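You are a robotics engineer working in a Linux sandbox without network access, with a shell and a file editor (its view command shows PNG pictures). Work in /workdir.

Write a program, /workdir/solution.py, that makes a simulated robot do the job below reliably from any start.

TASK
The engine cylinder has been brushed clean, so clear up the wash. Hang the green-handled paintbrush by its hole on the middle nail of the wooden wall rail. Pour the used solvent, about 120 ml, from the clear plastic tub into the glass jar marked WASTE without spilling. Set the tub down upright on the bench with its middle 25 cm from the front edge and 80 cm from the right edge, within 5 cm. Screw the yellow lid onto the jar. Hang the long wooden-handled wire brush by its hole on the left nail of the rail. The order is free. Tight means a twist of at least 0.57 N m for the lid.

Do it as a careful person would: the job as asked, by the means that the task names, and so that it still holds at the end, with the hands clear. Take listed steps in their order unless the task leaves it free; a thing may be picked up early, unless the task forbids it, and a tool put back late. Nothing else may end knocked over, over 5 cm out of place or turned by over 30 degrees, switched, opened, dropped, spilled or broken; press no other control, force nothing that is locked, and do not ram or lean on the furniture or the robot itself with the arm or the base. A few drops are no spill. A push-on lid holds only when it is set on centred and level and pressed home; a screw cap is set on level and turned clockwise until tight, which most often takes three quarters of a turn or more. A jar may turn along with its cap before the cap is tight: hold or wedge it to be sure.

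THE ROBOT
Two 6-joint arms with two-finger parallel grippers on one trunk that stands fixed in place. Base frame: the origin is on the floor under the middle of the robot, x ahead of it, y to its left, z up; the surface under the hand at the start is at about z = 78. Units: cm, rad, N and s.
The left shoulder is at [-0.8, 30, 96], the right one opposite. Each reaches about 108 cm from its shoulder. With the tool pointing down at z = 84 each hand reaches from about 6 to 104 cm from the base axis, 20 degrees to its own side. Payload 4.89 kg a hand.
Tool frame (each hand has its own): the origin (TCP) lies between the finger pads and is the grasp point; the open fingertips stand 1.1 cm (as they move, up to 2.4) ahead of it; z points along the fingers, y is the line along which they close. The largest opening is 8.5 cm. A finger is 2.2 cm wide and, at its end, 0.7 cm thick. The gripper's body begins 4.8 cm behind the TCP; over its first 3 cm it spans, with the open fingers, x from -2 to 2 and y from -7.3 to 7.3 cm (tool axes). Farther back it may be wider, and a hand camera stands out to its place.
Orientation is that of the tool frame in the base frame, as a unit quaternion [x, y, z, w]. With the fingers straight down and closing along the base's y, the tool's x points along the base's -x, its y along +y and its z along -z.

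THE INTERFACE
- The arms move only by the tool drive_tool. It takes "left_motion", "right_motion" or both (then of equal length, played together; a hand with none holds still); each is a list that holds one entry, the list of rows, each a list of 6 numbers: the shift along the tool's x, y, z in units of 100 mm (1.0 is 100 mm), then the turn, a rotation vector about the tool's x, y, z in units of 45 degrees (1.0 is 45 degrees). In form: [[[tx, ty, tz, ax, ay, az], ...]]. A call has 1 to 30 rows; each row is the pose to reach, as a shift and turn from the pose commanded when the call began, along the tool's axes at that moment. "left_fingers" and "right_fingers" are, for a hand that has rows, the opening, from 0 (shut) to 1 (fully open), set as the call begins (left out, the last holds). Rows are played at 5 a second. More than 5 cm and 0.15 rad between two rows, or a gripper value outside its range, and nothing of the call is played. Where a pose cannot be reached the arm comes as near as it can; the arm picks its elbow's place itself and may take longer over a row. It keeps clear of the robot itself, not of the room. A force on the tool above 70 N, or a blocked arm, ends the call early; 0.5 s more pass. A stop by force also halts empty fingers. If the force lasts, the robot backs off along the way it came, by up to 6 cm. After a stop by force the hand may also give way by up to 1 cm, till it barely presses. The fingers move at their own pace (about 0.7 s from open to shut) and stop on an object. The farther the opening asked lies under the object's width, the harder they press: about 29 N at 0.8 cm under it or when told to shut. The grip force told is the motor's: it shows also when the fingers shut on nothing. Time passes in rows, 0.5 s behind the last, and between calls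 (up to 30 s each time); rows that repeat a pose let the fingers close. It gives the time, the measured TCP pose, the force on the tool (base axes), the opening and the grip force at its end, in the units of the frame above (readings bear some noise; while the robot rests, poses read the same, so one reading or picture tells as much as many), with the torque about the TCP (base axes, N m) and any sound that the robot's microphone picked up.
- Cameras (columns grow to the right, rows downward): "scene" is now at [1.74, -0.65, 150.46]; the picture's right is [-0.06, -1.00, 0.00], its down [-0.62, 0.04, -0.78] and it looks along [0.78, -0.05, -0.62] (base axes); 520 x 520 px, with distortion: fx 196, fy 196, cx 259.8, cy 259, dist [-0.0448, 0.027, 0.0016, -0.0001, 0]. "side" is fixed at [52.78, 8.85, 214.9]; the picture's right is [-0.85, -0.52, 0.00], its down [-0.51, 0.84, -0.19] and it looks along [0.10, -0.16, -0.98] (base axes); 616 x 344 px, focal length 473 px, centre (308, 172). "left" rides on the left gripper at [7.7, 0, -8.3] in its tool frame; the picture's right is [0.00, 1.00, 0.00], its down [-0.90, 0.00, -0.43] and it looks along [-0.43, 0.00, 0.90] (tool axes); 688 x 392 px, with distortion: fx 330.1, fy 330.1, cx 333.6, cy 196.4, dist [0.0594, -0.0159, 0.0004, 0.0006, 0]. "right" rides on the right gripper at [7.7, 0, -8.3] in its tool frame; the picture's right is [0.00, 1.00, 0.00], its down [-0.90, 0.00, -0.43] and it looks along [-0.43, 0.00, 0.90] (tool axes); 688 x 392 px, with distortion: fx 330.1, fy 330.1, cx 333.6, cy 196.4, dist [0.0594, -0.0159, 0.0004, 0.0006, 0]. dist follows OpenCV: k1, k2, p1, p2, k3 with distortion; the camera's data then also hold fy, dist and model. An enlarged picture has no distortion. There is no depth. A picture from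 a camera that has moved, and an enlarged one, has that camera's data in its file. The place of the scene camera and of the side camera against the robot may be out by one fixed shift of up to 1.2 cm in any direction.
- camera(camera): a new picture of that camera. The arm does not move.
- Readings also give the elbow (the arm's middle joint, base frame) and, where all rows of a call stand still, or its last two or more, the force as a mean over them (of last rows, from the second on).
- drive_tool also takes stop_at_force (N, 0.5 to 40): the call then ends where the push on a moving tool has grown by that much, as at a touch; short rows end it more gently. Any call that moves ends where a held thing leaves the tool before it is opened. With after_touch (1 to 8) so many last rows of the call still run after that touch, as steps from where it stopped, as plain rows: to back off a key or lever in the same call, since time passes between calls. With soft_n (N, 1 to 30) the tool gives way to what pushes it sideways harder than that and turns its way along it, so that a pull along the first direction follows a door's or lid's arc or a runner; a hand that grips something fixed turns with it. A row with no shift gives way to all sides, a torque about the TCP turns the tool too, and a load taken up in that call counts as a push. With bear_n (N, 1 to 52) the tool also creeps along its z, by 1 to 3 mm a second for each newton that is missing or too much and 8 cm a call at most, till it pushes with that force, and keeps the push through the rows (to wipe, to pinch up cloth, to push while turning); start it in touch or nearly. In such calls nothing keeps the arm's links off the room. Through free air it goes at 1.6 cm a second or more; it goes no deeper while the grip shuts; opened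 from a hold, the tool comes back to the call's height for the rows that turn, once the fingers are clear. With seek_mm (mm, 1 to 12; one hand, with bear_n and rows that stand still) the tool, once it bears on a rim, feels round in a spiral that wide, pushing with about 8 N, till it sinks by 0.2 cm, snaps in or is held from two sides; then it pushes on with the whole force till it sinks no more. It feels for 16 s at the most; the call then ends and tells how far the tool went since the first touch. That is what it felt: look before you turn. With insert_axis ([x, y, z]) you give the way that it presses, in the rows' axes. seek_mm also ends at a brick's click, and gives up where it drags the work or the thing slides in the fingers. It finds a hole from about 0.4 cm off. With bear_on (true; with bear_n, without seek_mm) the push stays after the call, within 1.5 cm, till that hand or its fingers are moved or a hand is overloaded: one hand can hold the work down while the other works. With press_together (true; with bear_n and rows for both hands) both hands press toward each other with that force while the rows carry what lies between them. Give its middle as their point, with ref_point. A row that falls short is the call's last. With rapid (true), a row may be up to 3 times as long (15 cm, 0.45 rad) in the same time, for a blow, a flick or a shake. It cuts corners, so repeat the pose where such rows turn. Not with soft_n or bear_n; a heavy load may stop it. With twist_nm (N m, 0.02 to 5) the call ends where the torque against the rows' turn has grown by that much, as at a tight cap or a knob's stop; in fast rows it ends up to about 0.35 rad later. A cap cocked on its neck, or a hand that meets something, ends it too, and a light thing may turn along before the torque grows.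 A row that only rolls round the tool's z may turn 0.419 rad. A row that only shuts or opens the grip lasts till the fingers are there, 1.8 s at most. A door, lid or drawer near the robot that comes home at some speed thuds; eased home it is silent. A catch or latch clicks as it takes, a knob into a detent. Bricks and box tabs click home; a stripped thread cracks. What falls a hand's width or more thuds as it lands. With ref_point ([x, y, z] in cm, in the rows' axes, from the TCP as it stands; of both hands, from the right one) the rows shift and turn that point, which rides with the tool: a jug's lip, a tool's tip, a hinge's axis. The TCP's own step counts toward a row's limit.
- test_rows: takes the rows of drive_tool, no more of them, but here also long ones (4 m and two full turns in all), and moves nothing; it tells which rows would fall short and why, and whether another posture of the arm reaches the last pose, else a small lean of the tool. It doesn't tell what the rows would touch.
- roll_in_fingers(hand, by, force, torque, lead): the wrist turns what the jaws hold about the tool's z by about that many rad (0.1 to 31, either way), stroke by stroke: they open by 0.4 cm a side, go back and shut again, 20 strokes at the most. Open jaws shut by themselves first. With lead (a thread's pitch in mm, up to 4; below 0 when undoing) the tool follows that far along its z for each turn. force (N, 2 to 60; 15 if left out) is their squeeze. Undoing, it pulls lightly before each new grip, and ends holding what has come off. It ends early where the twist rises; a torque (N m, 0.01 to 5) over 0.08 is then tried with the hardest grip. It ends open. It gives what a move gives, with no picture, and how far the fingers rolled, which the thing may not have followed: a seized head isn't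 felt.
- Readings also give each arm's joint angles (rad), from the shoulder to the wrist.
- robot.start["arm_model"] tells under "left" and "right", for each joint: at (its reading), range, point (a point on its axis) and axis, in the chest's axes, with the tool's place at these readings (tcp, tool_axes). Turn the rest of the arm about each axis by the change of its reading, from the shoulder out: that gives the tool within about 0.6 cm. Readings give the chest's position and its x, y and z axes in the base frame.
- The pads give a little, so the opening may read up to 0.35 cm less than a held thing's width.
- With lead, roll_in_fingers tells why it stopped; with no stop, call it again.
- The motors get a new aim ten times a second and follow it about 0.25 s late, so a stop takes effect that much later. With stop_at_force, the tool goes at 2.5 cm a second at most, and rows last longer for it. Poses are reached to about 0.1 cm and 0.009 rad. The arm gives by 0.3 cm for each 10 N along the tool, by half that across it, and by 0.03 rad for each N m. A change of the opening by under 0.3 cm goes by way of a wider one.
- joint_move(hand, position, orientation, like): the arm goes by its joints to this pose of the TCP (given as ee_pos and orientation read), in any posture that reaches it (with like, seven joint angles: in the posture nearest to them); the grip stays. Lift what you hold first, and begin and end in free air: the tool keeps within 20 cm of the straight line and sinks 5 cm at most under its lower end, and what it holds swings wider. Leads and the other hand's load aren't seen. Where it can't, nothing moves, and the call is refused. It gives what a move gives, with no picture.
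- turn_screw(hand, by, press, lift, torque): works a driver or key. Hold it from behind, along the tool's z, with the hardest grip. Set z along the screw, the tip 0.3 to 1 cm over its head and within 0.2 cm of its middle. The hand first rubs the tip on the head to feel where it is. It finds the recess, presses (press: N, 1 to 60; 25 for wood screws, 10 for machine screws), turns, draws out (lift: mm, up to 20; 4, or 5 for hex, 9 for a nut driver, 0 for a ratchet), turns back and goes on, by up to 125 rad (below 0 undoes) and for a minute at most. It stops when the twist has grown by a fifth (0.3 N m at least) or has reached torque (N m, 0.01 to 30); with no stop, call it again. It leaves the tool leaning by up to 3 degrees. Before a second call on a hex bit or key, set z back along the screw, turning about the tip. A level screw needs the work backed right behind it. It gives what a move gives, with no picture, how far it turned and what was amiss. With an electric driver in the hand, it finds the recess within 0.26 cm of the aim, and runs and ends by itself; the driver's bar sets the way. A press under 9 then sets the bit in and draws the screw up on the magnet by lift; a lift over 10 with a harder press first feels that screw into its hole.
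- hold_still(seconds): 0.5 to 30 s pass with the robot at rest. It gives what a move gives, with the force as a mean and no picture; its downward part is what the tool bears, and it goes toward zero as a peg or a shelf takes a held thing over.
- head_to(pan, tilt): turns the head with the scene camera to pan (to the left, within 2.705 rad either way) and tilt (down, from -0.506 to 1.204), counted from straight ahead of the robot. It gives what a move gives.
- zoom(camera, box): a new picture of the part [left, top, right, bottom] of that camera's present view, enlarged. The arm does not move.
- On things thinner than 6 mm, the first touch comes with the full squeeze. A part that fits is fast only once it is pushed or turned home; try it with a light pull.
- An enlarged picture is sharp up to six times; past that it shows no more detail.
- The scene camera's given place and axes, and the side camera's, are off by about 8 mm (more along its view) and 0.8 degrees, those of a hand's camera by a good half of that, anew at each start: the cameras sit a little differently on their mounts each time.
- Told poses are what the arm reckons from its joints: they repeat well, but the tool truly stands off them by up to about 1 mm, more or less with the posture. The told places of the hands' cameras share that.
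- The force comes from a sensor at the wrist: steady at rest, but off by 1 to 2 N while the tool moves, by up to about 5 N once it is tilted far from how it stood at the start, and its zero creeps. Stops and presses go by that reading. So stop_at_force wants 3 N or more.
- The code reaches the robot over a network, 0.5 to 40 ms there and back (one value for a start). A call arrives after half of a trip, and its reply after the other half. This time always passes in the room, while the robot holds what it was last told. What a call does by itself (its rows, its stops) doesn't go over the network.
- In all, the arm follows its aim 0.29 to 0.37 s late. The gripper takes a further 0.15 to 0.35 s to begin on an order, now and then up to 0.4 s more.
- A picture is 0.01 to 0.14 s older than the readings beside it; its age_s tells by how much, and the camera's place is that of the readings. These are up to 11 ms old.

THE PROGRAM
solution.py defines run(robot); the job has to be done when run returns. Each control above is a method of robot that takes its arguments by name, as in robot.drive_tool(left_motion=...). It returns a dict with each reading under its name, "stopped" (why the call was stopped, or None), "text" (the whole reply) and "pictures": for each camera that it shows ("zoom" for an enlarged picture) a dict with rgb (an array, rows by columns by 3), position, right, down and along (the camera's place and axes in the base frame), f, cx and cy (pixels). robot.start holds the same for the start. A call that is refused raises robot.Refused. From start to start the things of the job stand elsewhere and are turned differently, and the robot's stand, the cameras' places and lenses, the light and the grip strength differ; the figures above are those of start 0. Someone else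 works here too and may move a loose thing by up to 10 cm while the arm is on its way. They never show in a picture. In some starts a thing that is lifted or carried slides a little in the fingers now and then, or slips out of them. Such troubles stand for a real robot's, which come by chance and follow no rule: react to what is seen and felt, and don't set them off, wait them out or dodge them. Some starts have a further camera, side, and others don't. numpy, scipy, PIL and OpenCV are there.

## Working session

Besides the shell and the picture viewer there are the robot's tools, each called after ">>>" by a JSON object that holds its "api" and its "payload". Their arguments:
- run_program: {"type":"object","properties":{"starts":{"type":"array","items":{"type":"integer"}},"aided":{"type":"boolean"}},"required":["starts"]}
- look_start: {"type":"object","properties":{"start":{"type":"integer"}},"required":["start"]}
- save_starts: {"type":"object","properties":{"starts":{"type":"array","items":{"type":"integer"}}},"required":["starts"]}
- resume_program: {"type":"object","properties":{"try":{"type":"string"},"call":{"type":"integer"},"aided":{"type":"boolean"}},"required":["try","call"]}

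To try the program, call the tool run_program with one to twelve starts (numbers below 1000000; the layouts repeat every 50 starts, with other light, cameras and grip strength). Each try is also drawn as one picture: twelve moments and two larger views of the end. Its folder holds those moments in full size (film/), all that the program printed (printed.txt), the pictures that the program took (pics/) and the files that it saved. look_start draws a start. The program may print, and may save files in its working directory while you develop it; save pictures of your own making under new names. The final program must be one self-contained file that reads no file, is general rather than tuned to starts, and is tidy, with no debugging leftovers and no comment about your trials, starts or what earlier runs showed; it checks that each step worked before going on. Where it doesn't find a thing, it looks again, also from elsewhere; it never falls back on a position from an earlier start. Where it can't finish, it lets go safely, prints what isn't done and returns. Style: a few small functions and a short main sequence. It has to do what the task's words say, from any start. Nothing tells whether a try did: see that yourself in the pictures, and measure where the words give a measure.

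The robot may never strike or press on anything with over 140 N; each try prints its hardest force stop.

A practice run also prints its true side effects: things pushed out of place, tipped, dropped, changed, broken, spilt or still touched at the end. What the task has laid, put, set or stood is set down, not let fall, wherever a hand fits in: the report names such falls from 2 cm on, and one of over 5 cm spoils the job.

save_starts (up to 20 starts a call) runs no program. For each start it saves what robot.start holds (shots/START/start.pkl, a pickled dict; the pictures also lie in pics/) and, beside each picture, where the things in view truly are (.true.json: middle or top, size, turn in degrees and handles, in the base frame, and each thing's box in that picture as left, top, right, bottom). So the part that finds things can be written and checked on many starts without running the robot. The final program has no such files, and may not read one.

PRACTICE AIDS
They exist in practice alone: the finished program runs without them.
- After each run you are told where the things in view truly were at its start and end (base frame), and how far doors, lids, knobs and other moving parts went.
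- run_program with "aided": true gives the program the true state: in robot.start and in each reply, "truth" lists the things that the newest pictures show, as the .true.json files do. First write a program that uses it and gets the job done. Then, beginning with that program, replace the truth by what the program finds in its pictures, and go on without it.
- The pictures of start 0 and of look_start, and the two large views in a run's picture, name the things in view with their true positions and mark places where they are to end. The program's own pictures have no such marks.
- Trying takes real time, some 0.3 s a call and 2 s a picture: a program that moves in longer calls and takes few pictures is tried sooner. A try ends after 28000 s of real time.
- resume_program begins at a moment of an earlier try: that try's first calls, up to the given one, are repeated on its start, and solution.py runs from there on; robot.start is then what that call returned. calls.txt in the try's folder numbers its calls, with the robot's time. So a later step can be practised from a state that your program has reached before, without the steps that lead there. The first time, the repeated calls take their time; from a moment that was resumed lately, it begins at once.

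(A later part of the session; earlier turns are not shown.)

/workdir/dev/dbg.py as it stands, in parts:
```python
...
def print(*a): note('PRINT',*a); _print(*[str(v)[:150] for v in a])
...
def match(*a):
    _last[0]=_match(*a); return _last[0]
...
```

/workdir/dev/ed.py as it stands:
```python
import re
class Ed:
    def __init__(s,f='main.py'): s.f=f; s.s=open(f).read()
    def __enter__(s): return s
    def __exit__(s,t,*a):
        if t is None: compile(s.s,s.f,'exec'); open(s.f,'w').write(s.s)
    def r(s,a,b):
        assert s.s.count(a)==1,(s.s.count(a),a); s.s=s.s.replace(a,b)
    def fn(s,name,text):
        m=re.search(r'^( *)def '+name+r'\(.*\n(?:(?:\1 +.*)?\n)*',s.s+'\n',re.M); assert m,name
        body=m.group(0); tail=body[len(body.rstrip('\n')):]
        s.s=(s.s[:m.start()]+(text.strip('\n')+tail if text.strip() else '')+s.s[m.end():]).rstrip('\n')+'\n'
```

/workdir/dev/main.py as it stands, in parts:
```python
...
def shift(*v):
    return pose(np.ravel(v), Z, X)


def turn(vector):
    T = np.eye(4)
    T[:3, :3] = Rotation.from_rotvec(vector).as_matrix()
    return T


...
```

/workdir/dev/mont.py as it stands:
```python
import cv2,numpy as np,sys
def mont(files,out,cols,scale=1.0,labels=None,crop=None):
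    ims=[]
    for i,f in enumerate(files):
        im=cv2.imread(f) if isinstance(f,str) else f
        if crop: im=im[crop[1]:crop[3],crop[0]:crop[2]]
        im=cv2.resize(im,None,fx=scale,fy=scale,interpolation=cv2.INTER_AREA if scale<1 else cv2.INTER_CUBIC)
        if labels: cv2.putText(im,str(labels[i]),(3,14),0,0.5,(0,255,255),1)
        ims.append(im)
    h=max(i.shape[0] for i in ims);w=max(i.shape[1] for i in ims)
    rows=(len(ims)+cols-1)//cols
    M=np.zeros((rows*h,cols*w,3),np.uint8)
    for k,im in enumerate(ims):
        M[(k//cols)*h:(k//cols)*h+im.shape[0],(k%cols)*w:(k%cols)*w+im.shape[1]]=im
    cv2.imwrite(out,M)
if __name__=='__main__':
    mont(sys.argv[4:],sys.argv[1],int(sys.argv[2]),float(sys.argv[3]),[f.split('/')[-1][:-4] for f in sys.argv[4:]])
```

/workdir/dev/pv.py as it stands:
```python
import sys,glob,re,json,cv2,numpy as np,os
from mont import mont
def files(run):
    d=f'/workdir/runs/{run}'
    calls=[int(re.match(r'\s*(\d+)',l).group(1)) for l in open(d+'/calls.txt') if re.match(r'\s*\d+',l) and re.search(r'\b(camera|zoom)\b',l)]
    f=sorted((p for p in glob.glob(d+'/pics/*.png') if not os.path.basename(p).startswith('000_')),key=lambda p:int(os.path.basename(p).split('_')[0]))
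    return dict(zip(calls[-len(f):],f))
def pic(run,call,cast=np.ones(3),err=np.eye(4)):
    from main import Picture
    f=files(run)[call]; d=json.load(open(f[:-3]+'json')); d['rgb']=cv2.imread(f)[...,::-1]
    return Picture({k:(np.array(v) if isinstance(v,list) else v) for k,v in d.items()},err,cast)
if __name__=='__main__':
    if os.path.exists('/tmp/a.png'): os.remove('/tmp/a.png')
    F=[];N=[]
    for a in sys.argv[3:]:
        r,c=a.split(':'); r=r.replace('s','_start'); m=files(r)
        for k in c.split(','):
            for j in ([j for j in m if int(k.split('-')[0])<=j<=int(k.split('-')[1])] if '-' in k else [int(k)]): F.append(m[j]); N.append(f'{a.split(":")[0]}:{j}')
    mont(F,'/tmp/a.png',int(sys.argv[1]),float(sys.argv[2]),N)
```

>>> {"api": "run_program", "payload": {"starts": [72,65,62,78,91,99,63,86,52,94,87,70], "aided": true}}

```text
start 72: the program ran to its end; ended at 730 s after 325 calls; force stops 0; side effects: none; picture: runs/033_start72/film.png
truly, at the start (base frame, cm): pale bristled brush middle [79.3, -22.4, 84.1], turned 54.0 degrees; middle nail top [99.5, -2.0, 130.4], turned -90.0 degrees; wash tub middle [84.7, -22.8, 80.7], turned -144.0 degrees; waste jar middle [67.5, -4.2, 84.9], turned 47.0 degrees; wash bench top [62.2, 0.0, 78.0], turned -90.0 degrees; wire brush middle [57.0, 34.3, 80.0], turned -28.0 degrees; left nail top [99.5, 9.0, 130.4], turned -90.0 degrees
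truly, at the end (base frame, cm): pale bristled brush middle [99.7, -2.0, 122.7], turned 168.0 degrees; middle nail top [99.5, -2.0, 130.4], turned -90.0 degrees; wash tub middle [46.9, 0.2, 80.7], turned 180.0 degrees; waste jar middle [67.7, -4.7, 84.9], turned -5.0 degrees; wash bench top [62.2, 0.0, 78.0], turned -90.0 degrees; wire brush middle [100.2, 8.8, 117.7], turned -175.0 degrees; left nail top [99.5, 9.0, 130.4], turned -90.0 degrees; vice jaw middle [21.9, -69.0, 85.0], slid to 0.0 (shut 0.0, open 8.0)
truly, parts that move: parts scale tare button slides from 0 (shut) to 2 (open) mm: -0 at the start, -0 to -0 on the way, -0 at the end; vice jaw slides from 0 (shut) to 80 (open) mm: 0 at the start, 0 to 0 on the way, 0 at the end; top spares chest drawer slides from 0 (shut) to 315 (open) mm: 0 at the start, 0 to 0 on the way, 0 at the end
Trouble with the lid: the right arm did not get through (stopped in row 3 (right hand): the held thing left the tool; the commanded pose is now the me
The wash is cleared up.

start 65: the program ran to its end; ended at 1128 s after 475 calls; force stops 0; side effects: none; picture: runs/033_start65/film.png
truly, at the start (base frame, cm): pale bristled brush middle [84.3, -22.4, 84.1], turned 54.0 degrees; middle nail top [104.5, -2.0, 130.4], turned -90.0 degrees; wash tub middle [89.7, -22.8, 80.7], turned -144.0 degrees; waste jar middle [65.7, -21.1, 84.9], turned 177.0 degrees; wash bench top [67.2, 0.0, 78.0], turned -90.0 degrees; wire brush middle [57.2, 23.2, 80.0], turned 27.0 degrees; left nail top [104.5, 9.0, 130.4], turned -90.0 degrees
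truly, at the end (base frame, cm): pale bristled brush middle [105.2, -2.1, 122.7], turned -170.0 degrees; middle nail top [104.5, -2.0, 130.4], turned -90.0 degrees; wash tub middle [51.6, -0.2, 80.7], turned 180.0 degrees; waste jar middle [66.4, -21.7, 84.9], turned 163.0 degrees; wash bench top [67.2, 0.0, 78.0], turned -90.0 degrees; wire brush middle [52.2, 18.3, 79.4], turned 43.0 degrees; left nail top [104.5, 9.0, 130.4], turned -90.0 degrees; vice jaw middle [26.9, -69.0, 85.0], slid to 0.0 (shut 0.0, open 8.0)
truly, parts that move: parts scale tare button slides from 0 (shut) to 2 (open) mm: -0 at the start, -0 to -0 on the way, -0 at the end; vice jaw slides from 0 (shut) to 80 (open) mm: 0 at the start, 0 to 0 on the way, 0 at the end; top spares chest drawer slides from 0 (shut) to 315 (open) mm: 0 at the start, 0 to 0 on the way, 0 at the end
Trouble with the paintbrush: the nail did not go through the hole
Trouble with the wire brush: the left arm did not get through (stopped in row 10 (left hand): the held thing left the tool; the commanded pose is now 
Trouble with the wire brush: the nail did not go through the hole
Trouble with the wire brush: the nail did not go through the hole
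Trouble with the wire brush: the nail did not go through the hole
Trouble with the tub: the right arm did not get through (stopped in row 11 (right hand): the held thing left the tool; the commanded pose is now the m
Not done: hanging the wire brush

start 62: the program ran to its end; ended at 562 s after 251 calls; force stops 0; side effects: none; picture: runs/033_start62/film.png
truly, at the start (base frame, cm): pale bristled brush middle [84.3, -27.4, 84.1], turned 54.0 degrees; middle nail top [104.5, -7.0, 130.4], turned -90.0 degrees; wash tub middle [89.7, -27.8, 80.7], turned -144.0 degrees; waste jar middle [55.9, -47.4, 84.9], turned -81.0 degrees; wash bench top [67.2, -5.0, 78.0], turned -90.0 degrees; wire brush middle [68.8, 27.3, 80.0], turned -7.0 degrees; left nail top [104.5, 4.0, 130.4], turned -90.0 degrees
truly, at the end (base frame, cm): pale bristled brush middle [104.9, -7.0, 122.7], turned 172.0 degrees; middle nail top [104.5, -7.0, 130.4], turned -90.0 degrees; wash tub middle [51.6, -5.2, 80.7], turned 180.0 degrees; waste jar middle [55.8, -47.4, 84.9], turned -86.0 degrees; wash bench top [67.2, -5.0, 78.0], turned -90.0 degrees; wire brush middle [105.0, 3.8, 117.7], turned -175.0 degrees; left nail top [104.5, 4.0, 130.4], turned -90.0 degrees; lid middle [55.8, -47.4, 91.4], turned -15.0 degrees; vice jaw middle [26.9, -74.0, 85.0], slid to 0.0 (shut 0.0, open 8.0)
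truly, parts that move: parts scale tare button slides from 0 (shut) to 2 (open) mm: -0 at the start, -0 to -0 on the way, -0 at the end; vice jaw slides from 0 (shut) to 80 (open) mm: 0 at the start, 0 to 0 on the way, 0 at the end; vice screw bar turns from 0 (shut) to 200 (open) degrees: 0 at the start, 0 to 0 on the way, 0 at the end
The wash is cleared up.

start 78: the program ran to its end; ended at 577 s after 248 calls; force stops 0; side effects: none; picture: runs/033_start78/film.png
truly, at the start (base frame, cm): pale bristled brush middle [79.3, -27.4, 84.1], turned 54.0 degrees; middle nail top [99.5, -7.0, 130.4], turned -90.0 degrees; wash tub middle [84.7, -27.8, 80.7], turned -144.0 degrees; waste jar middle [66.5, -46.1, 84.9], turned 62.0 degrees; wash bench top [62.2, -5.0, 78.0], turned -90.0 degrees; wire brush middle [44.8, 26.0, 80.0], turned -57.0 degrees; left nail top [99.5, 4.0, 130.4], turned -90.0 degrees
truly, at the end (base frame, cm): pale bristled brush middle [100.0, -7.1, 122.7], turned -174.0 degrees; middle nail top [99.5, -7.0, 130.4], turned -90.0 degrees; wash tub middle [46.9, -4.7, 80.7], turned 180.0 degrees; waste jar middle [66.7, -46.2, 84.9], turned 47.0 degrees; wash bench top [62.2, -5.0, 78.0], turned -90.0 degrees; wire brush middle [100.4, 4.1, 117.6], turned 177.0 degrees; left nail top [99.5, 4.0, 130.4], turned -90.0 degrees; lid middle [66.7, -46.2, 91.4], turned -19.0 degrees; vice jaw middle [21.9, -74.0, 85.0], slid to 0.0 (shut 0.0, open 8.0)
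truly, parts that move: parts scale tare button slides from 0 (shut) to 2 (open) mm: -0 at the start, -0 to -0 on the way, -0 at the end; vice jaw slides from 0 (shut) to 80 (open) mm: 0 at the start, 0 to 0 on the way, 0 at the end; top spares chest drawer slides from 0 (shut) to 315 (open) mm: 0 at the start, 0 to 0 on the way, 0 at the end; second spares chest drawer slides from 0 (shut) to 315 (open) mm: 0 at the start, 0 to 0 on the way, 0 at the end
The wash is cleared up.

start 91: the program ran to its end; ended at 594 s after 268 calls; force stops 0; side effects: none; picture: runs/033_start91/film.png
truly, at the start (base frame, cm): pale bristled brush middle [84.3, -27.4, 84.1], turned 54.0 degrees; middle nail top [104.5, -7.0, 130.4], turned -90.0 degrees; wash tub middle [89.7, -27.8, 80.7], turned -144.0 degrees; waste jar middle [52.6, -46.9, 84.9], turned -30.0 degrees; wash bench top [67.3, -5.0, 78.0], turned -90.0 degrees; wire brush middle [68.6, 24.3, 80.0], turned -83.0 degrees; left nail top [104.5, 4.0, 130.4], turned -90.0 degrees
truly, at the end (base frame, cm): pale bristled brush middle [105.0, -7.1, 122.7], turned -171.0 degrees; middle nail top [104.5, -7.0, 130.4], turned -90.0 degrees; wash tub middle [52.1, -4.6, 80.7], turned -180.0 degrees; waste jar middle [52.6, -46.8, 84.9], turned -35.0 degrees; wash bench top [67.3, -5.0, 78.0], turned -90.0 degrees; wire brush middle [105.1, 4.0, 117.7], turned -176.0 degrees; left nail top [104.5, 4.0, 130.4], turned -90.0 degrees; lid middle [52.6, -46.8, 91.4], turned -16.0 degrees; vice jaw middle [27.0, -74.0, 85.0], slid to 0.0 (shut 0.0, open 8.0)
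truly, parts that move: parts scale tare button slides from 0 (shut) to 2 (open) mm: -0 at the start, -0 to -0 on the way, -0 at the end; vice jaw slides from 0 (shut) to 80 (open) mm: 0 at the start, 0 to 0 on the way, 0 at the end; vice screw bar turns from 0 (shut) to 200 (open) degrees: 0 at the start, 0 to 0 on the way, 0 at the end
The wash is cleared up.

start 99: the program ran to its end; ended at 931 s after 372 calls; force stops 0; side effects: none; picture: runs/033_start99/film.png
truly, at the start (base frame, cm): pale bristled brush middle [84.3, -17.4, 84.1], turned 54.0 degrees; middle nail top [104.5, 3.0, 130.4], turned -90.0 degrees; wash tub middle [89.7, -17.8, 80.7], turned -144.0 degrees; waste jar middle [57.3, -36.6, 84.9], turned -12.0 degrees; wash bench top [67.3, 5.0, 78.0], turned -90.0 degrees; wire brush middle [51.0, 26.9, 80.0], turned -155.0 degrees; left nail top [104.5, 14.0, 130.4], turned -90.0 degrees
truly, at the end (base frame, cm): pale bristled brush middle [105.1, 2.9, 122.7], turned -169.0 degrees; middle nail top [104.5, 3.0, 130.4], turned -90.0 degrees; wash tub middle [52.0, 4.9, 80.7], turned 179.0 degrees; waste jar middle [57.6, -36.3, 84.9], turned -8.0 degrees; wash bench top [67.3, 5.0, 78.0], turned -90.0 degrees; wire brush middle [75.1, 36.4, 79.4], turned -130.0 degrees; left nail top [104.5, 14.0, 130.4], turned -90.0 degrees; lid middle [57.6, -36.3, 91.4], turned -96.0 degrees; vice jaw middle [26.9, -64.0, 85.0], slid to 0.0 (shut 0.0, open 8.0)
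truly, parts that move: vice jaw slides from 0 (shut) to 80 (open) mm: 0 at the start, 0 to 0 on the way, 0 at the end; top spares chest drawer slides from 0 (shut) to 315 (open) mm: 0 at the start, 0 to 0 on the way, 0 at the end
Trouble with the wire brush: the nail did not go through the hole
Trouble with the wire brush: the left arm did not get through (stopped in row 20 (left hand): the held thing left the tool; the commanded pose is now 
Trouble with the wire brush: the fingers met something on their way down
Trouble with the wire brush: the fingers met something on their way down
Could not clear the left hand: the left arm did not get through (a pose was out of reach)
Trouble with the lid: the right arm did not get through (stopped in row 12 (right hand): the held thing left the tool; the commanded pose is now the m
Not done: hanging the wire brush

start 63: the program ran to its end; ended at 573 s after 260 calls; force stops 0; side effects: none; picture: runs/033_start63/film.png
truly, at the start (base frame, cm): pale bristled brush middle [84.3, -27.4, 84.1], turned 54.0 degrees; middle nail top [104.5, -7.0, 130.4], turned -90.0 degrees; wash tub middle [89.7, -27.8, 80.7], turned -144.0 degrees; waste jar middle [60.0, -25.5, 84.9], turned -174.0 degrees; wash bench top [67.3, -5.0, 78.0], turned -90.0 degrees; wire brush middle [61.9, 25.5, 80.0], turned 86.0 degrees; left nail top [104.5, 4.0, 130.4], turned -90.0 degrees
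truly, at the end (base frame, cm): pale bristled brush middle [104.9, -6.9, 122.7], turned 167.0 degrees; middle nail top [104.5, -7.0, 130.4], turned -90.0 degrees; wash tub middle [51.7, -4.9, 80.7], turned -180.0 degrees; waste jar middle [59.9, -25.5, 84.9], turned -179.0 degrees; wash bench top [67.3, -5.0, 78.0], turned -90.0 degrees; wire brush middle [104.9, 4.0, 117.7], turned 166.0 degrees; left nail top [104.5, 4.0, 130.4], turned -90.0 degrees; vice jaw middle [27.0, -74.0, 85.0], slid to 0.0 (shut 0.0, open 8.0)
truly, parts that move: parts scale tare button slides from 0 (shut) to 2 (open) mm: -0 at the start, -0 to -0 on the way, -0 at the end; vice jaw slides from 0 (shut) to 80 (open) mm: 0 at the start, 0 to 0 on the way, 0 at the end
The wash is cleared up.

start 86: the program ran to its end; ended at 775 s after 299 calls; force stops 0; side effects: wire brush is still touched; picture: runs/033_start86/film.png
truly, at the start (base frame, cm): pale bristled brush middle [79.3, -27.4, 84.1], turned 54.0 degrees; middle nail top [99.5, -7.0, 130.4], turned -90.0 degrees; wash tub middle [84.7, -27.8, 80.7], turned -144.0 degrees; waste jar middle [55.0, -25.0, 84.9], turned -135.0 degrees; wash bench top [62.3, -5.0, 78.0], turned -90.0 degrees; wire brush middle [36.4, 20.8, 80.0], turned -26.0 degrees; left nail top [99.5, 4.0, 130.4], turned -90.0 degrees
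truly, at the end (base frame, cm): pale bristled brush middle [99.5, -6.9, 122.8], turned 172.0 degrees; middle nail top [99.5, -7.0, 130.4], turned -90.0 degrees; wash tub middle [47.3, -4.8, 80.7], turned -180.0 degrees; waste jar middle [55.0, -25.0, 84.9], turned -135.0 degrees; wash bench top [62.3, -5.0, 78.0], turned -90.0 degrees; wire brush middle [25.8, 23.7, 80.0], turned -28.0 degrees; left nail top [99.5, 4.0, 130.4], turned -90.0 degrees; vice jaw middle [22.0, -74.0, 85.0], slid to 0.0 (shut 0.0, open 8.0)
truly, parts that move: parts scale tare button slides from 0 (shut) to 2 (open) mm: -0 at the start, -0 to -0 on the way, -0 at the end; vice jaw slides from 0 (shut) to 80 (open) mm: 0 at the start, 0 to 0 on the way, 0 at the end; top spares chest drawer slides from 0 (shut) to 315 (open) mm: 0 at the start, 0 to 0 on the way, 0 at the end; second spares chest drawer slides from 0 (shut) to 315 (open) mm: 0 at the start, 0 to 0 on the way, 0 at the end
Trouble with the wire brush: the left arm did not get through (stopped in row 14 (left hand): the held thing left the tool; the commanded pose is now 
Trouble with the wire brush: the left arm did not get through (stopped in row 12 (left hand): the held thing left the tool; the commanded pose is now 
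Trouble with the wire brush: the fingers met something on their way down
Trouble with the wire brush: the left arm did not get through (a pose was out of reach)
Trouble with the lid: the right arm did not get through (stopped in row 5 (right hand): the held thing left the tool; the commanded pose is now the me
Trouble with the lid: the lid is not to be made out from close by
Trouble with the lid: the lid is not to be made out from close by
Trouble with the lid: the lid is not to be made out from close by
Not done: hanging the wire brush, screwing the lid on

start 52: the program ran to its end; ended at 567 s after 256 calls; force stops 0; side effects: none; picture: runs/033_start52/film.png
truly, at the start (base frame, cm): pale bristled brush middle [79.3, -22.4, 84.1], turned 54.0 degrees; middle nail top [99.5, -2.0, 130.4], turned -90.0 degrees; wash tub middle [84.7, -22.8, 80.7], turned -144.0 degrees; waste jar middle [55.8, -24.9, 84.9], turned 161.0 degrees; wash bench top [62.2, 0.0, 78.0], turned -90.0 degrees; wire brush middle [36.8, 20.7, 80.0], turned -33.0 degrees; left nail top [99.5, 9.0, 130.4], turned -90.0 degrees
truly, at the end (base frame, cm): pale bristled brush middle [99.9, -2.1, 122.7], turned -169.0 degrees; middle nail top [99.5, -2.0, 130.4], turned -90.0 degrees; wash tub middle [46.6, 0.2, 80.7], turned -180.0 degrees; waste jar middle [55.8, -25.0, 84.9], turned 155.0 degrees; wash bench top [62.2, 0.0, 78.0], turned -90.0 degrees; wire brush middle [99.9, 9.1, 117.7], turned 172.0 degrees; left nail top [99.5, 9.0, 130.4], turned -90.0 degrees; vice jaw middle [21.9, -69.0, 85.0], slid to 0.0 (shut 0.0, open 8.0)
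truly, parts that move: parts scale tare button slides from 0 (shut) to 2 (open) mm: -0 at the start, -0 to -0 on the way, -0 at the end; vice jaw slides from 0 (shut) to 80 (open) mm: 0 at the start, 0 to 0 on the way, 0 at the end; top spares chest drawer slides from 0 (shut) to 315 (open) mm: 0 at the start, 0 to 0 on the way, 0 at the end
The wash is cleared up.

start 94: the program ran to its end; ended at 594 s after 268 calls; force stops 0; side effects: none; picture: runs/033_start94/film.png
truly, at the start (base frame, cm): pale bristled brush middle [84.3, -22.4, 84.1], turned 54.0 degrees; middle nail top [104.5, -2.0, 130.4], turned -90.0 degrees; wash tub middle [89.7, -22.8, 80.7], turned -144.0 degrees; waste jar middle [59.7, -26.4, 84.9], turned -84.0 degrees; wash bench top [67.2, 0.0, 78.0], turned -90.0 degrees; wire brush middle [52.1, 27.4, 80.0], turned -92.0 degrees; left nail top [104.5, 9.0, 130.4], turned -90.0 degrees
truly, at the end (base frame, cm): pale bristled brush middle [105.0, -2.1, 122.7], turned -173.0 degrees; middle nail top [104.5, -2.0, 130.4], turned -90.0 degrees; wash tub middle [51.9, 0.2, 80.7], turned 180.0 degrees; waste jar middle [59.6, -26.3, 84.9], turned -91.0 degrees; wash bench top [67.2, 0.0, 78.0], turned -90.0 degrees; wire brush middle [105.1, 9.1, 117.7], turned 178.0 degrees; left nail top [104.5, 9.0, 130.4], turned -90.0 degrees; vice jaw middle [26.9, -69.0, 85.0], slid to 0.0 (shut 0.0, open 8.0)
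truly, parts that move: parts scale tare button slides from 0 (shut) to 2 (open) mm: -0 at the start, -0 to -0 on the way, -0 at the end; vice jaw slides from 0 (shut) to 80 (open) mm: 0 at the start, 0 to 0 on the way, 0 at the end; top spares chest drawer slides from 0 (shut) to 315 (open) mm: 0 at the start, 0 to 0 on the way, 0 at the end
The wash is cleared up.

start 87: the program ran to its end; ended at 782 s after 330 calls; force stops 0; side effects: none; picture: runs/033_start87/film.png
truly, at the start (base frame, cm): pale bristled brush middle [79.3, -22.4, 84.1], turned 54.0 degrees; middle nail top [99.5, -2.0, 130.4], turned -90.0 degrees; wash tub middle [84.7, -22.8, 80.7], turned -144.0 degrees; waste jar middle [54.9, -24.7, 84.9], turned 49.0 degrees; wash bench top [62.2, 0.0, 78.0], turned -90.0 degrees; wire brush middle [50.8, 28.4, 80.0], turned 155.0 degrees; left nail top [99.5, 9.0, 130.4], turned -90.0 degrees
truly, at the end (base frame, cm): pale bristled brush middle [99.8, -2.1, 122.7], turned -176.0 degrees; middle nail top [99.5, -2.0, 130.4], turned -90.0 degrees; wash tub middle [47.2, 0.4, 80.7], turned -180.0 degrees; waste jar middle [55.9, -24.5, 84.9], turned 44.0 degrees; wash bench top [62.2, 0.0, 78.0], turned -90.0 degrees; wire brush middle [100.2, 8.9, 117.7], turned -170.0 degrees; left nail top [99.5, 9.0, 130.4], turned -90.0 degrees; vice jaw middle [21.9, -69.0, 85.0], slid to 0.0 (shut 0.0, open 8.0)
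truly, parts that move: parts scale tare button slides from 0 (shut) to 2 (open) mm: -0 at the start, -0 to -0 on the way, -0 at the end; vice jaw slides from 0 (shut) to 80 (open) mm: 0 at the start, 0 to 0 on the way, 0 at the end
Trouble with the wire brush: the left arm did not get through (stopped in row 7 (left hand): the held thing left the tool; the commanded pose is now t
The wash is cleared up.

start 70: the program ran to its end; ended at 571 s after 250 calls; force stops 0; side effects: none; picture: runs/033_start70/film.png
truly, at the start (base frame, cm): pale bristled brush middle [79.3, -27.4, 84.1], turned 54.0 degrees; middle nail top [99.5, -7.0, 130.4], turned -90.0 degrees; wash tub middle [84.7, -27.8, 80.7], turned -144.0 degrees; waste jar middle [42.6, -45.6, 84.9], turned 138.0 degrees; wash bench top [62.2, -5.0, 78.0], turned -90.0 degrees; wire brush middle [53.7, 13.0, 80.0], turned -160.0 degrees; left nail top [99.5, 4.0, 130.4], turned -90.0 degrees
truly, at the end (base frame, cm): pale bristled brush middle [99.9, -7.0, 122.7], turned 164.0 degrees; middle nail top [99.5, -7.0, 130.4], turned -90.0 degrees; wash tub middle [46.9, -4.8, 80.7], turned 180.0 degrees; waste jar middle [42.9, -45.7, 84.9], turned 125.0 degrees; wash bench top [62.2, -5.0, 78.0], turned -90.0 degrees; wire brush middle [100.3, 4.1, 117.7], turned 172.0 degrees; left nail top [99.5, 4.0, 130.4], turned -90.0 degrees; lid middle [42.9, -45.7, 91.4], turned 13.0 degrees
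truly, parts that move: parts scale tare button slides from 0 (shut) to 2 (open) mm: -0 at the start, -0 to -0 on the way, -0 at the end; vice jaw slides from 0 (shut) to 80 (open) mm: 0 at the start, 0 to 0 on the way, 0 at the end; vice screw bar turns from 0 (shut) to 200 (open) degrees: 0 at the start, 0 to 0 on the way, 0 at the end
The wash is cleared up.
```

```bash
cd /workdir/dev; cat > ev.sh <<'E'
#!/bin/bash
# events: troubles with context
grep -B${2:-3} -E 'PRINT (Trouble|Could)' /workdir/runs/${1/s/_start}/log.txt | sed 's/locate //; s/  */ /g; s/stopped in row [0-9]* (.* hand): //; s/the force on the tool changed by as much.*/touch/; s/; the commanded.*//; s/(.inhand., array(/h/; s/,//g; s/ Mz [-0-9.]*//; s/PRINT Trouble with/!/; s/the [a-z]* arm did not get through//' | grep -v '^--' | cut -c1-130
E
chmod +x ev.sh; for s in 65 99 86 87; do echo == $s; ./ev.sh 033s$s; done
```

```text
== 65
[81] # thread [-0.58 -0.27 0.08] [6.45 0.13 2.63]
[82] ~ pale bristled brush [99.2 -7.4 126.2] -92.00 80 h[ 0.15 -0.37 -2.64]))
[82] . r 16 t 196.50 [97.33 -7.26 127.04] F [0.3 0.6 2.3] gap 1.41 40.60
[82] ! the paintbrush: the nail did not go through the hole
[149] . l 12 t 379.60 [51.82 20.59 103.93] F [0.9 -0.6 -1.3] gap 2.08 40.80
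[150] ~ wire brush [52.2 18.6 79.4] 43.00 83
[150] . l 12 t 382.10 [61.76 24.02 117.6] F [0.8 -0.3 0.3] gap 0.00 29.30 !! heard: thud the held thing left the tool
[150] ! the wire brush:  (the held thing left the tool
[187] # thread [-4.48 0. 0.78] [ 7.04 0.1 -1.97]
[188] ~ wire brush [102.0 13.1 118.5] 79.00 103 h[-6.25 -0.97 2.69]))
[188] . l 5 t 469.30 [100.74 10.72 124.2] F [-4.1 0.4 -4.8] gap 1.36 40.80
[188] ! the wire brush: the nail did not go through the hole
[227] # thread [-4.34 -0.08 0.56] [ 6.91 -0.12 0.4 ]
[228] ~ wire brush [98.8 13.1 118.7] 118.00 103 h[-6.1  -0.86 -0.52]))
[228] . l 4 t 575.70 [98.3 10.67 124.52] F [2.3 -0.4 -0.1] gap 1.36 41.30
[228] ! the wire brush: the nail did not go through the hole
[269] # thread [-4.02 -0.02 0.53] [ 6.94 -0.07 0.17]
[270] ~ wire brush [99.0 13.2 118.8] 119.00 103 h[-5.95 -0.93 -0.29]))
[270] . l 4 t 686.30 [98.54 10.78 124.56] F [2.8 0.6 -1.7] gap 1.36 40.80
[270] ! the wire brush: the nail did not go through the hole
[314] . r 5 t 808.10 [51.55 -15.11 103.95] F [-0.8 0.1 1.3] gap 0.29 36.00
[315] ~ wash tub [52.3 0.4 80.7] -180.00 0
[315] . r 11 t 811.40 [44.15 -0.08 103.98] F [0.0 -0.4 1.3] gap 0.00 29.50 !! heard: thud the held thing left the tool
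[315] ! the tub:  (the held thing left the tool
== 99
[140] # thread [-0.96 -0.03 0.26] [6.04 0.09 0.12]
[141] ~ wire brush [102.9 17.0 119.9] 61.00 98 h[-5.4  -0.01 1.72]))
[141] . l 6 t 359.50 [99.36 15.54 125.38] F [-0.1 4.1 -4.0] gap 2.09 21.60
[141] ! the wire brush: the nail did not go through the hole
[170] . l 11 t 459.30 [61.88 28.73 118.05] F [0.3 0.5 -1.7] gap 2.09 21.40
[171] ~ wire brush [75.1 36.4 79.4] -130.00 83
[171] . l 30 t 463.80 [64.39 26.36 119.81] F [0.0 1.7 -0.3] gap 0.00 17.70 !! heard: thud the held thing left the tool
[171] ! the wire brush:  (the held thing left the tool
[191] wire brush 13 c 0.64 ok [77.09 37.04 78.7 ] err [ 1.99 0.64 178. ]
[192] . l 6 t 525.30 [73.39 32.95 87.56] F [0.0 0.3 0.8] gap 4.47 0.00
[193] . l 17 t 528.60 [73.41 32.94 82.72] F [-0.1 1.0 2.6] gap 4.52 0.10 !! touch
[193] ! the wire brush: the fingers met something on their way down
[205] wire brush 13 c 0.62 ok [77. 37.03 78.7 ] err [ 1.9 0.63 -2. ]
[206] . l 27 t 572.70 [78.99 39.3 89.39] F [-0.5 0.6 -0.5] gap 4.47 0.20
[207] . l 22 t 577.10 [80.87 39.36 82.5] F [0.1 0.7 1.6] gap 4.52 0.20 !! touch
[207] ! the wire brush: the fingers met something on their way down
[208] . r 5 t 578.80 [42.11 -58.0 122.05] F [0.2 0.2 0.2] gap 3.92 0.00
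[209] . l 13 t 582.10 [80.84 39.42 103.93] F [-0.3 1.0 -0.3] gap 4.47 0.00
[210] . l 30 t 583.20 [80.75 39.8 104.04] F [0.0 0.6 -0.4] gap 4.47 0.10
[210] PRINT Could not clear the left hand:  (a pose was out of reach)
[264] . r 9 t 718.00 [44.82 -20.49 82.38] F [0.5 -0.1 -0.2] gap 8.12 21.90
[265] ~ lid [60.0 -20.8 78.7] 117.00 0
[265] . r 13 t 721.00 [44.9 -20.48 102.21] F [0.5 0.2 -0.4] gap 3.97 2.10 !! heard: thud the held thing left the tool
[265] ! the lid:  (the held thing left the tool
== 86
[107] . l 12 t 276.20 [31.27 23.3 104.03] F [0.6 -0.2 -1.5] gap 2.09 31.60
[108] ~ wire brush [40.1 24.5 80.0] -27.00 0
[108] . l 18 t 279.40 [57.55 19.53 116.17] F [-0.1 -0.7 0.7] gap 0.00 26.00 !! heard: thud the held thing left the tool
[108] ! the wire brush:  (the held thing left the tool
[128] . l 9 t 332.20 [35.06 27.22 85.35] F [0.2 -0.4 -1.9] gap 2.09 32.40
[129] ~ wire brush [25.5 23.3 80.1] -29.00 85 h[ 6.15 -7.77 6.01]))
[129] . l 12 t 335.80 [35.05 27.14 103.98] F [0.1 -0.4 -0.2] gap 0.00 25.80 !! heard: thud thud the held thing left the tool
[129] ! the wire brush:  (the held thing left the tool
[154] wire brush 13 c 0.64 ok [23.46 25.68 78.7 ] err [ -2.14 2.38 179. ]
[155] . l 6 t 403.40 [28.18 23.01 87.61] F [0.4 -0.3 -0.2] gap 4.51 0.10
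[156] . l 17 t 406.40 [28.29 22.97 83.33] F [0.5 -0.2 -0.4] gap 4.51 0.10 !! touch
[156] ! the wire brush: the fingers met something on their way down
[170] . l 7 t 455.60 [28.18 22.97 94.66] F [0.7 0.2 -0.2] gap 8.51 0.00
[171] wire brush 13 c 0.63 ok [23.93 26.02 78.7 ] err [-1.97 2.32 -2. ]
[172] . l 27 t 461.40 [21.38 27.37 89.25] F [0.6 -0.4 -0.1] gap 4.51 0.00
[172] ! the wire brush:  (a pose was out of reach)
[227] . r 13 t 602.90 [39.83 -29.98 103.97] F [0.2 -0.2 -0.8] gap 8.07 31.60
[228] ~ lid [68.7 -28.2 80.1] -57.00 171
[228] . r 12 t 604.20 [42.75 -29.08 104.17] F [-2.7 -0.6 0.3] gap 5.13 1.90 !! heard: thud the held thing left the tool
[228] ! the lid:  (the held thing left the tool
[248] . r 28 t 654.00 [68.92 -30.88 103.79] F [-0.4 0.0 0.1] gap 8.51 0.10
[249] . r 7 t 656.10 [68.74 -30.87 95.43] F [-0.2 0.0 -0.6] gap 8.51 0.00
[250] lid 13 c 0.23 NONE [ 67.12 -29. 79.4 ] err [-0.78 -0.7 ]
[250] ! the lid: the lid is not to be made out from close by
[271] . r 2 t 708.80 [69.54 -29.78 103.93] F [0.2 -0.2 0.5] gap 8.51 0.00
[272] . r 7 t 710.90 [69.47 -29.79 95.34] F [-0.5 0.1 -0.3] gap 8.51 0.10
[273] lid 13 c 0.46 NONE [ 67.62 -27.81 79.4 ] err [-0.28 0.49]
[273] ! the lid: the lid is not to be made out from close by
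[291] . r 2 t 757.60 [69.54 -29.66 103.96] F [-0.1 0.1 -0.8] gap 8.51 0.00
[292] . r 7 t 759.70 [69.53 -29.73 95.35] F [0.2 -0.2 -0.4] gap 8.51 0.00
[293] lid 13 c 0.44 NONE [ 67.62 -27.88 79.4 ] err [-0.28 0.43]
[293] ! the lid: the lid is not to be made out from close by
== 87
[111] # sight_circle 0.91 1.02
[112] ~ wire brush [71.2 9.5 80.0] 3.00 0
[112] . l 7 t 282.90 [89.12 7.77 125.15] F [-0.6 1.1 -0.6] gap 0.00 29.40 !! heard: thud thud the held thing left the tool
[112] ! the wire brush:  (the held thing left the tool
```

```bash
cd /workdir/dev; cat > ih.py <<'E'
import sys,re,numpy as np
for r in sys.argv[1:]:
    print('\n==',r,end=''); last=None; cur=None; pn=None
    for l in open('/workdir/runs/'+r.replace('s','_start')+'/log.txt'):
        m=re.match(r'\[(\d+)\] ~ (.*?) (\[.*?\]) (\S+) (\d+)',l)
        if m: cur=m; continue
        m=re.match(r'\[(\d+)\]   \. . \d+ t (\S+) (\[.*?\]).* gap (\S+) (\S+)',l)
        if m and cur and cur[1]==m[1] and (float(m[5])>12 or 'left the' in l):
            d=np.linalg.norm(np.subtract(eval(cur[3]),eval(m[3])))
            if cur[2]!=pn or int(m[1])>last+8: print('\n ',cur[2][:6],end=' '); pd=-9
            if abs(d-pd)>0.16: print(f'{m[1]}:{d:.1f}/{cur[5]}',end=' '); pd=d
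            else: print('.',end='')
            pn=cur[2]; last=int(m[1])
E
python ih.py 033s{65,99,86,87,62} ; echo; python pv.py 4 0.55 033s65:72-81 033s99:130-140
```

```text
== 033s65
  pale b 65:2.2/0 .................
  pale b 107:2.2/1 ..........
  wire b 148:6.3/0 .150:39.7/83 
  wire b 171:6.2/85 .............
  wire b 212:6.2/85 .............
  wire b 252:6.2/85 .............
  wash t 300:7.8/2 .........314:8.0/2 315:24.7/0 
  wash t 332:7.8/2 ..............
  lid 367:2.2/0 .....
== 033s99
  pale b 65:2.2/1 .....
  pale b 82:2.3/0 ..........
  wire b 123:6.4/2 124:6.7/16 ............148:6.4/5 149:5.9/11 
  wire b 168:6.3/0 .170:7.5/38 171:43.0/83 
  wash t 229:7.8/1 ........242:8.2/4 .....
  lid 264:2.4/0 265:27.9/0 
  lid 290:2.5/0 .....
== 033s86
  pale b 64:2.2/1 ..........
  wire b 106:6.2/0 .108:40.5/0 
  wire b 128:6.1/0 129:26.0/85 
  wash t 191:7.8/1 192:8.2/1 193:8.5/1 ...........
  lid 226:2.4/0 .228:35.4/171 229:37.0/165 
== 033s87
  pale b 65:2.2/0 ..........
  wire b 104:6.4/0 .....112:48.6/0 
  wire b 139:5.9/0 ..142:6.1/68 .......
  wash t 183:8.8/1 ........
  waste  196:21.5/15 197:24.7/0 
  wash t 198:8.7/2 ..
  lid 218:2.4/0 .....
== 033s62
  pale b 67:2.2/1 ..........
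  wire b 105:6.4/0 ........122:6.2/86 .
  wash t 152:7.7/1 .154:8.3/1 ............
  lid 187:2.2/0 ....
```

View /tmp/a.png

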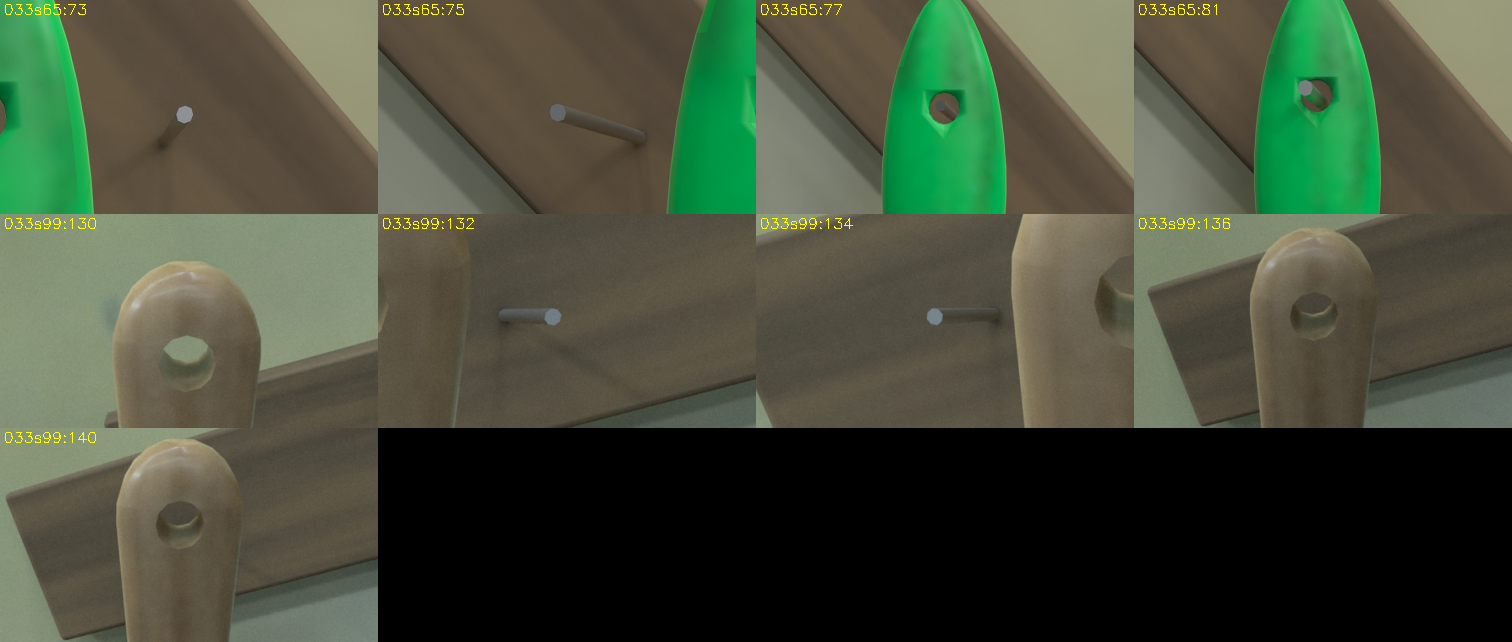

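```bash
cd /workdir/dev; python - <<'E'
from ed import Ed
with Ed('dbg.py') as e:
    a="""            if 'left_ee_pos' in r:
                for sd in ('left','right'): _P[sd]=shift(r[sd+'_ee_pos'])@turn(Rotation.from_quat(r[sd+'_orientation']).as_rotvec())
"""
    e.r(a,''); e.r("            for t in r.get('truth') or []:\n",a+"            for t in r.get('truth') or []:\n")
E
grep -E '^\[(179|18[0-9]|19[0-7])\]' ../runs/033_start87/log.txt | sed 's/  */ /g; s/,//g; s/(.inhand.*//' | cut -c1-110; python pv.py 3 0.7 033s87:179,187,190 033s86:195,198 033s52:150-156
```

```text
[179] locate tub 13 c 0.60 ok [ 84.64 -22.85 83.5 ] err [-0.06 -0.05 0. ]
[180] . r 5 t 463.60 [78.9 -27.04 90.45] F [0.2 0.2 0.4] Mz -0.01 gap 3.15 0.20
[181] . r 17 t 467.60 [78.94 -26.98 83.42] F [0.8 0.9 1.1] Mz 0.00 gap 3.15 0.10
[182] . r 4 t 469.70 [78.93 -26.99 83.42] F [0.9 0.3 0.6] Mz 0.00 gap 0.28 32.10
[183] ~ wash tub [85.1 -22.5 82.0] -144.00 1 
[183] . r 9 t 472.10 [78.95 -27.01 86.44] F [0.6 0.3 -1.3] Mz -0.01 gap 0.32 32.90
[184] ~ wash tub [85.0 -22.5 99.5] -144.00 1
[184] . r 11 t 474.90 [78.86 -27.06 103.98] F [0.3 -0.1 -1.6] Mz -0.01 gap 0.32 32.20
[185] ~ wash tub [46.6 -21.9 111.8] -165.00 1
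[185] . r 21 t 479.90 [39.32 -23.95 116.28] F [0.8 -0.4 -1.1] Mz -0.01 gap 0.32 32.60
[186] . r 3 t 481.10 [39.51 -23.62 116.36] F [0.3 0.7 -1.0] Mz -0.02 gap 0.32 33.00
[187] locate jar 13 c 0.79 ok [ 54.81 -24.75 90.4 ] err [-0.09 -0.05]
[188] ~ wash tub [46.9 -21.6 99.5] -165.00 1
[188] . r 9 t 483.80 [39.58 -23.65 103.98] F [0.8 0.7 -1.4] Mz -0.02 gap 0.32 32.50
[189] ~ wash tub [46.9 -21.6 98.0] -165.00 1 
[189] . r 3 t 485.00 [39.57 -23.64 102.44] F [0.7 0.2 -1.7] Mz -0.02 gap 0.32 32.60
[190] locate jar 13 c 0.52 ok [ 54.69 -24.81 90.4 ] err [-0.21 -0.11]
[191] . r 5 t 486.90 [39.46 -23.74 102.37] F [0.5 0.4 -1.5] Mz 0.00 gap 0.32 32.20
[192] ~ wash tub [47.0 -21.6 94.4] -165.00 2 
[192] . r 7 t 488.90 [39.51 -23.67 98.44] F [0.0 -0.1 0.8] Mz -0.02 gap 0.28 32.50
[193] ~ wash tub [45.9 -21.2 99.1] -155.00 45 
[193] . r 30 t 495.50 [42.67 -25.6 105.93] F [0.5 -0.6 -1.1] Mz 0.01 gap 0.32 32.80
[194] ~ wash tub [47.9 -22.3 100.6] -134.00 75 
[194] . r 30 t 502.20 [47.77 -28.38 106.92] F [-0.2 -0.5 -0.9] Mz -0.06 gap 0.32 32.20
[195] ~ wash tub [49.6 -23.2 101.6] -121.00 89 
[195] . r 30 t 508.80 [50.6 -30.07 106.96] F [-0.6 -0.2 -0.5] Mz -0.04 gap 0.28 31.60
[196] ~ wash tub [47.0 -21.6 94.5] -165.00 3
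[196] ~ waste jar [56.6 -25.7 85.6] 49.00 15
[196] . r 27 t 514.80 [39.5 -23.68 98.46] F [0.4 0.9 0.4] Mz 0.05 gap 0.28 32.40
[197] ~ wash tub [46.9 -21.7 100.0] -165.00 2 
[197] ~ waste jar [55.1 -24.8 84.9] 49.00 0
[197] . r 5 t 516.50 [39.5 -23.69 104.03] F [0.3 1.0 -0.7] Mz -0.03 gap 0.28 31.80
```

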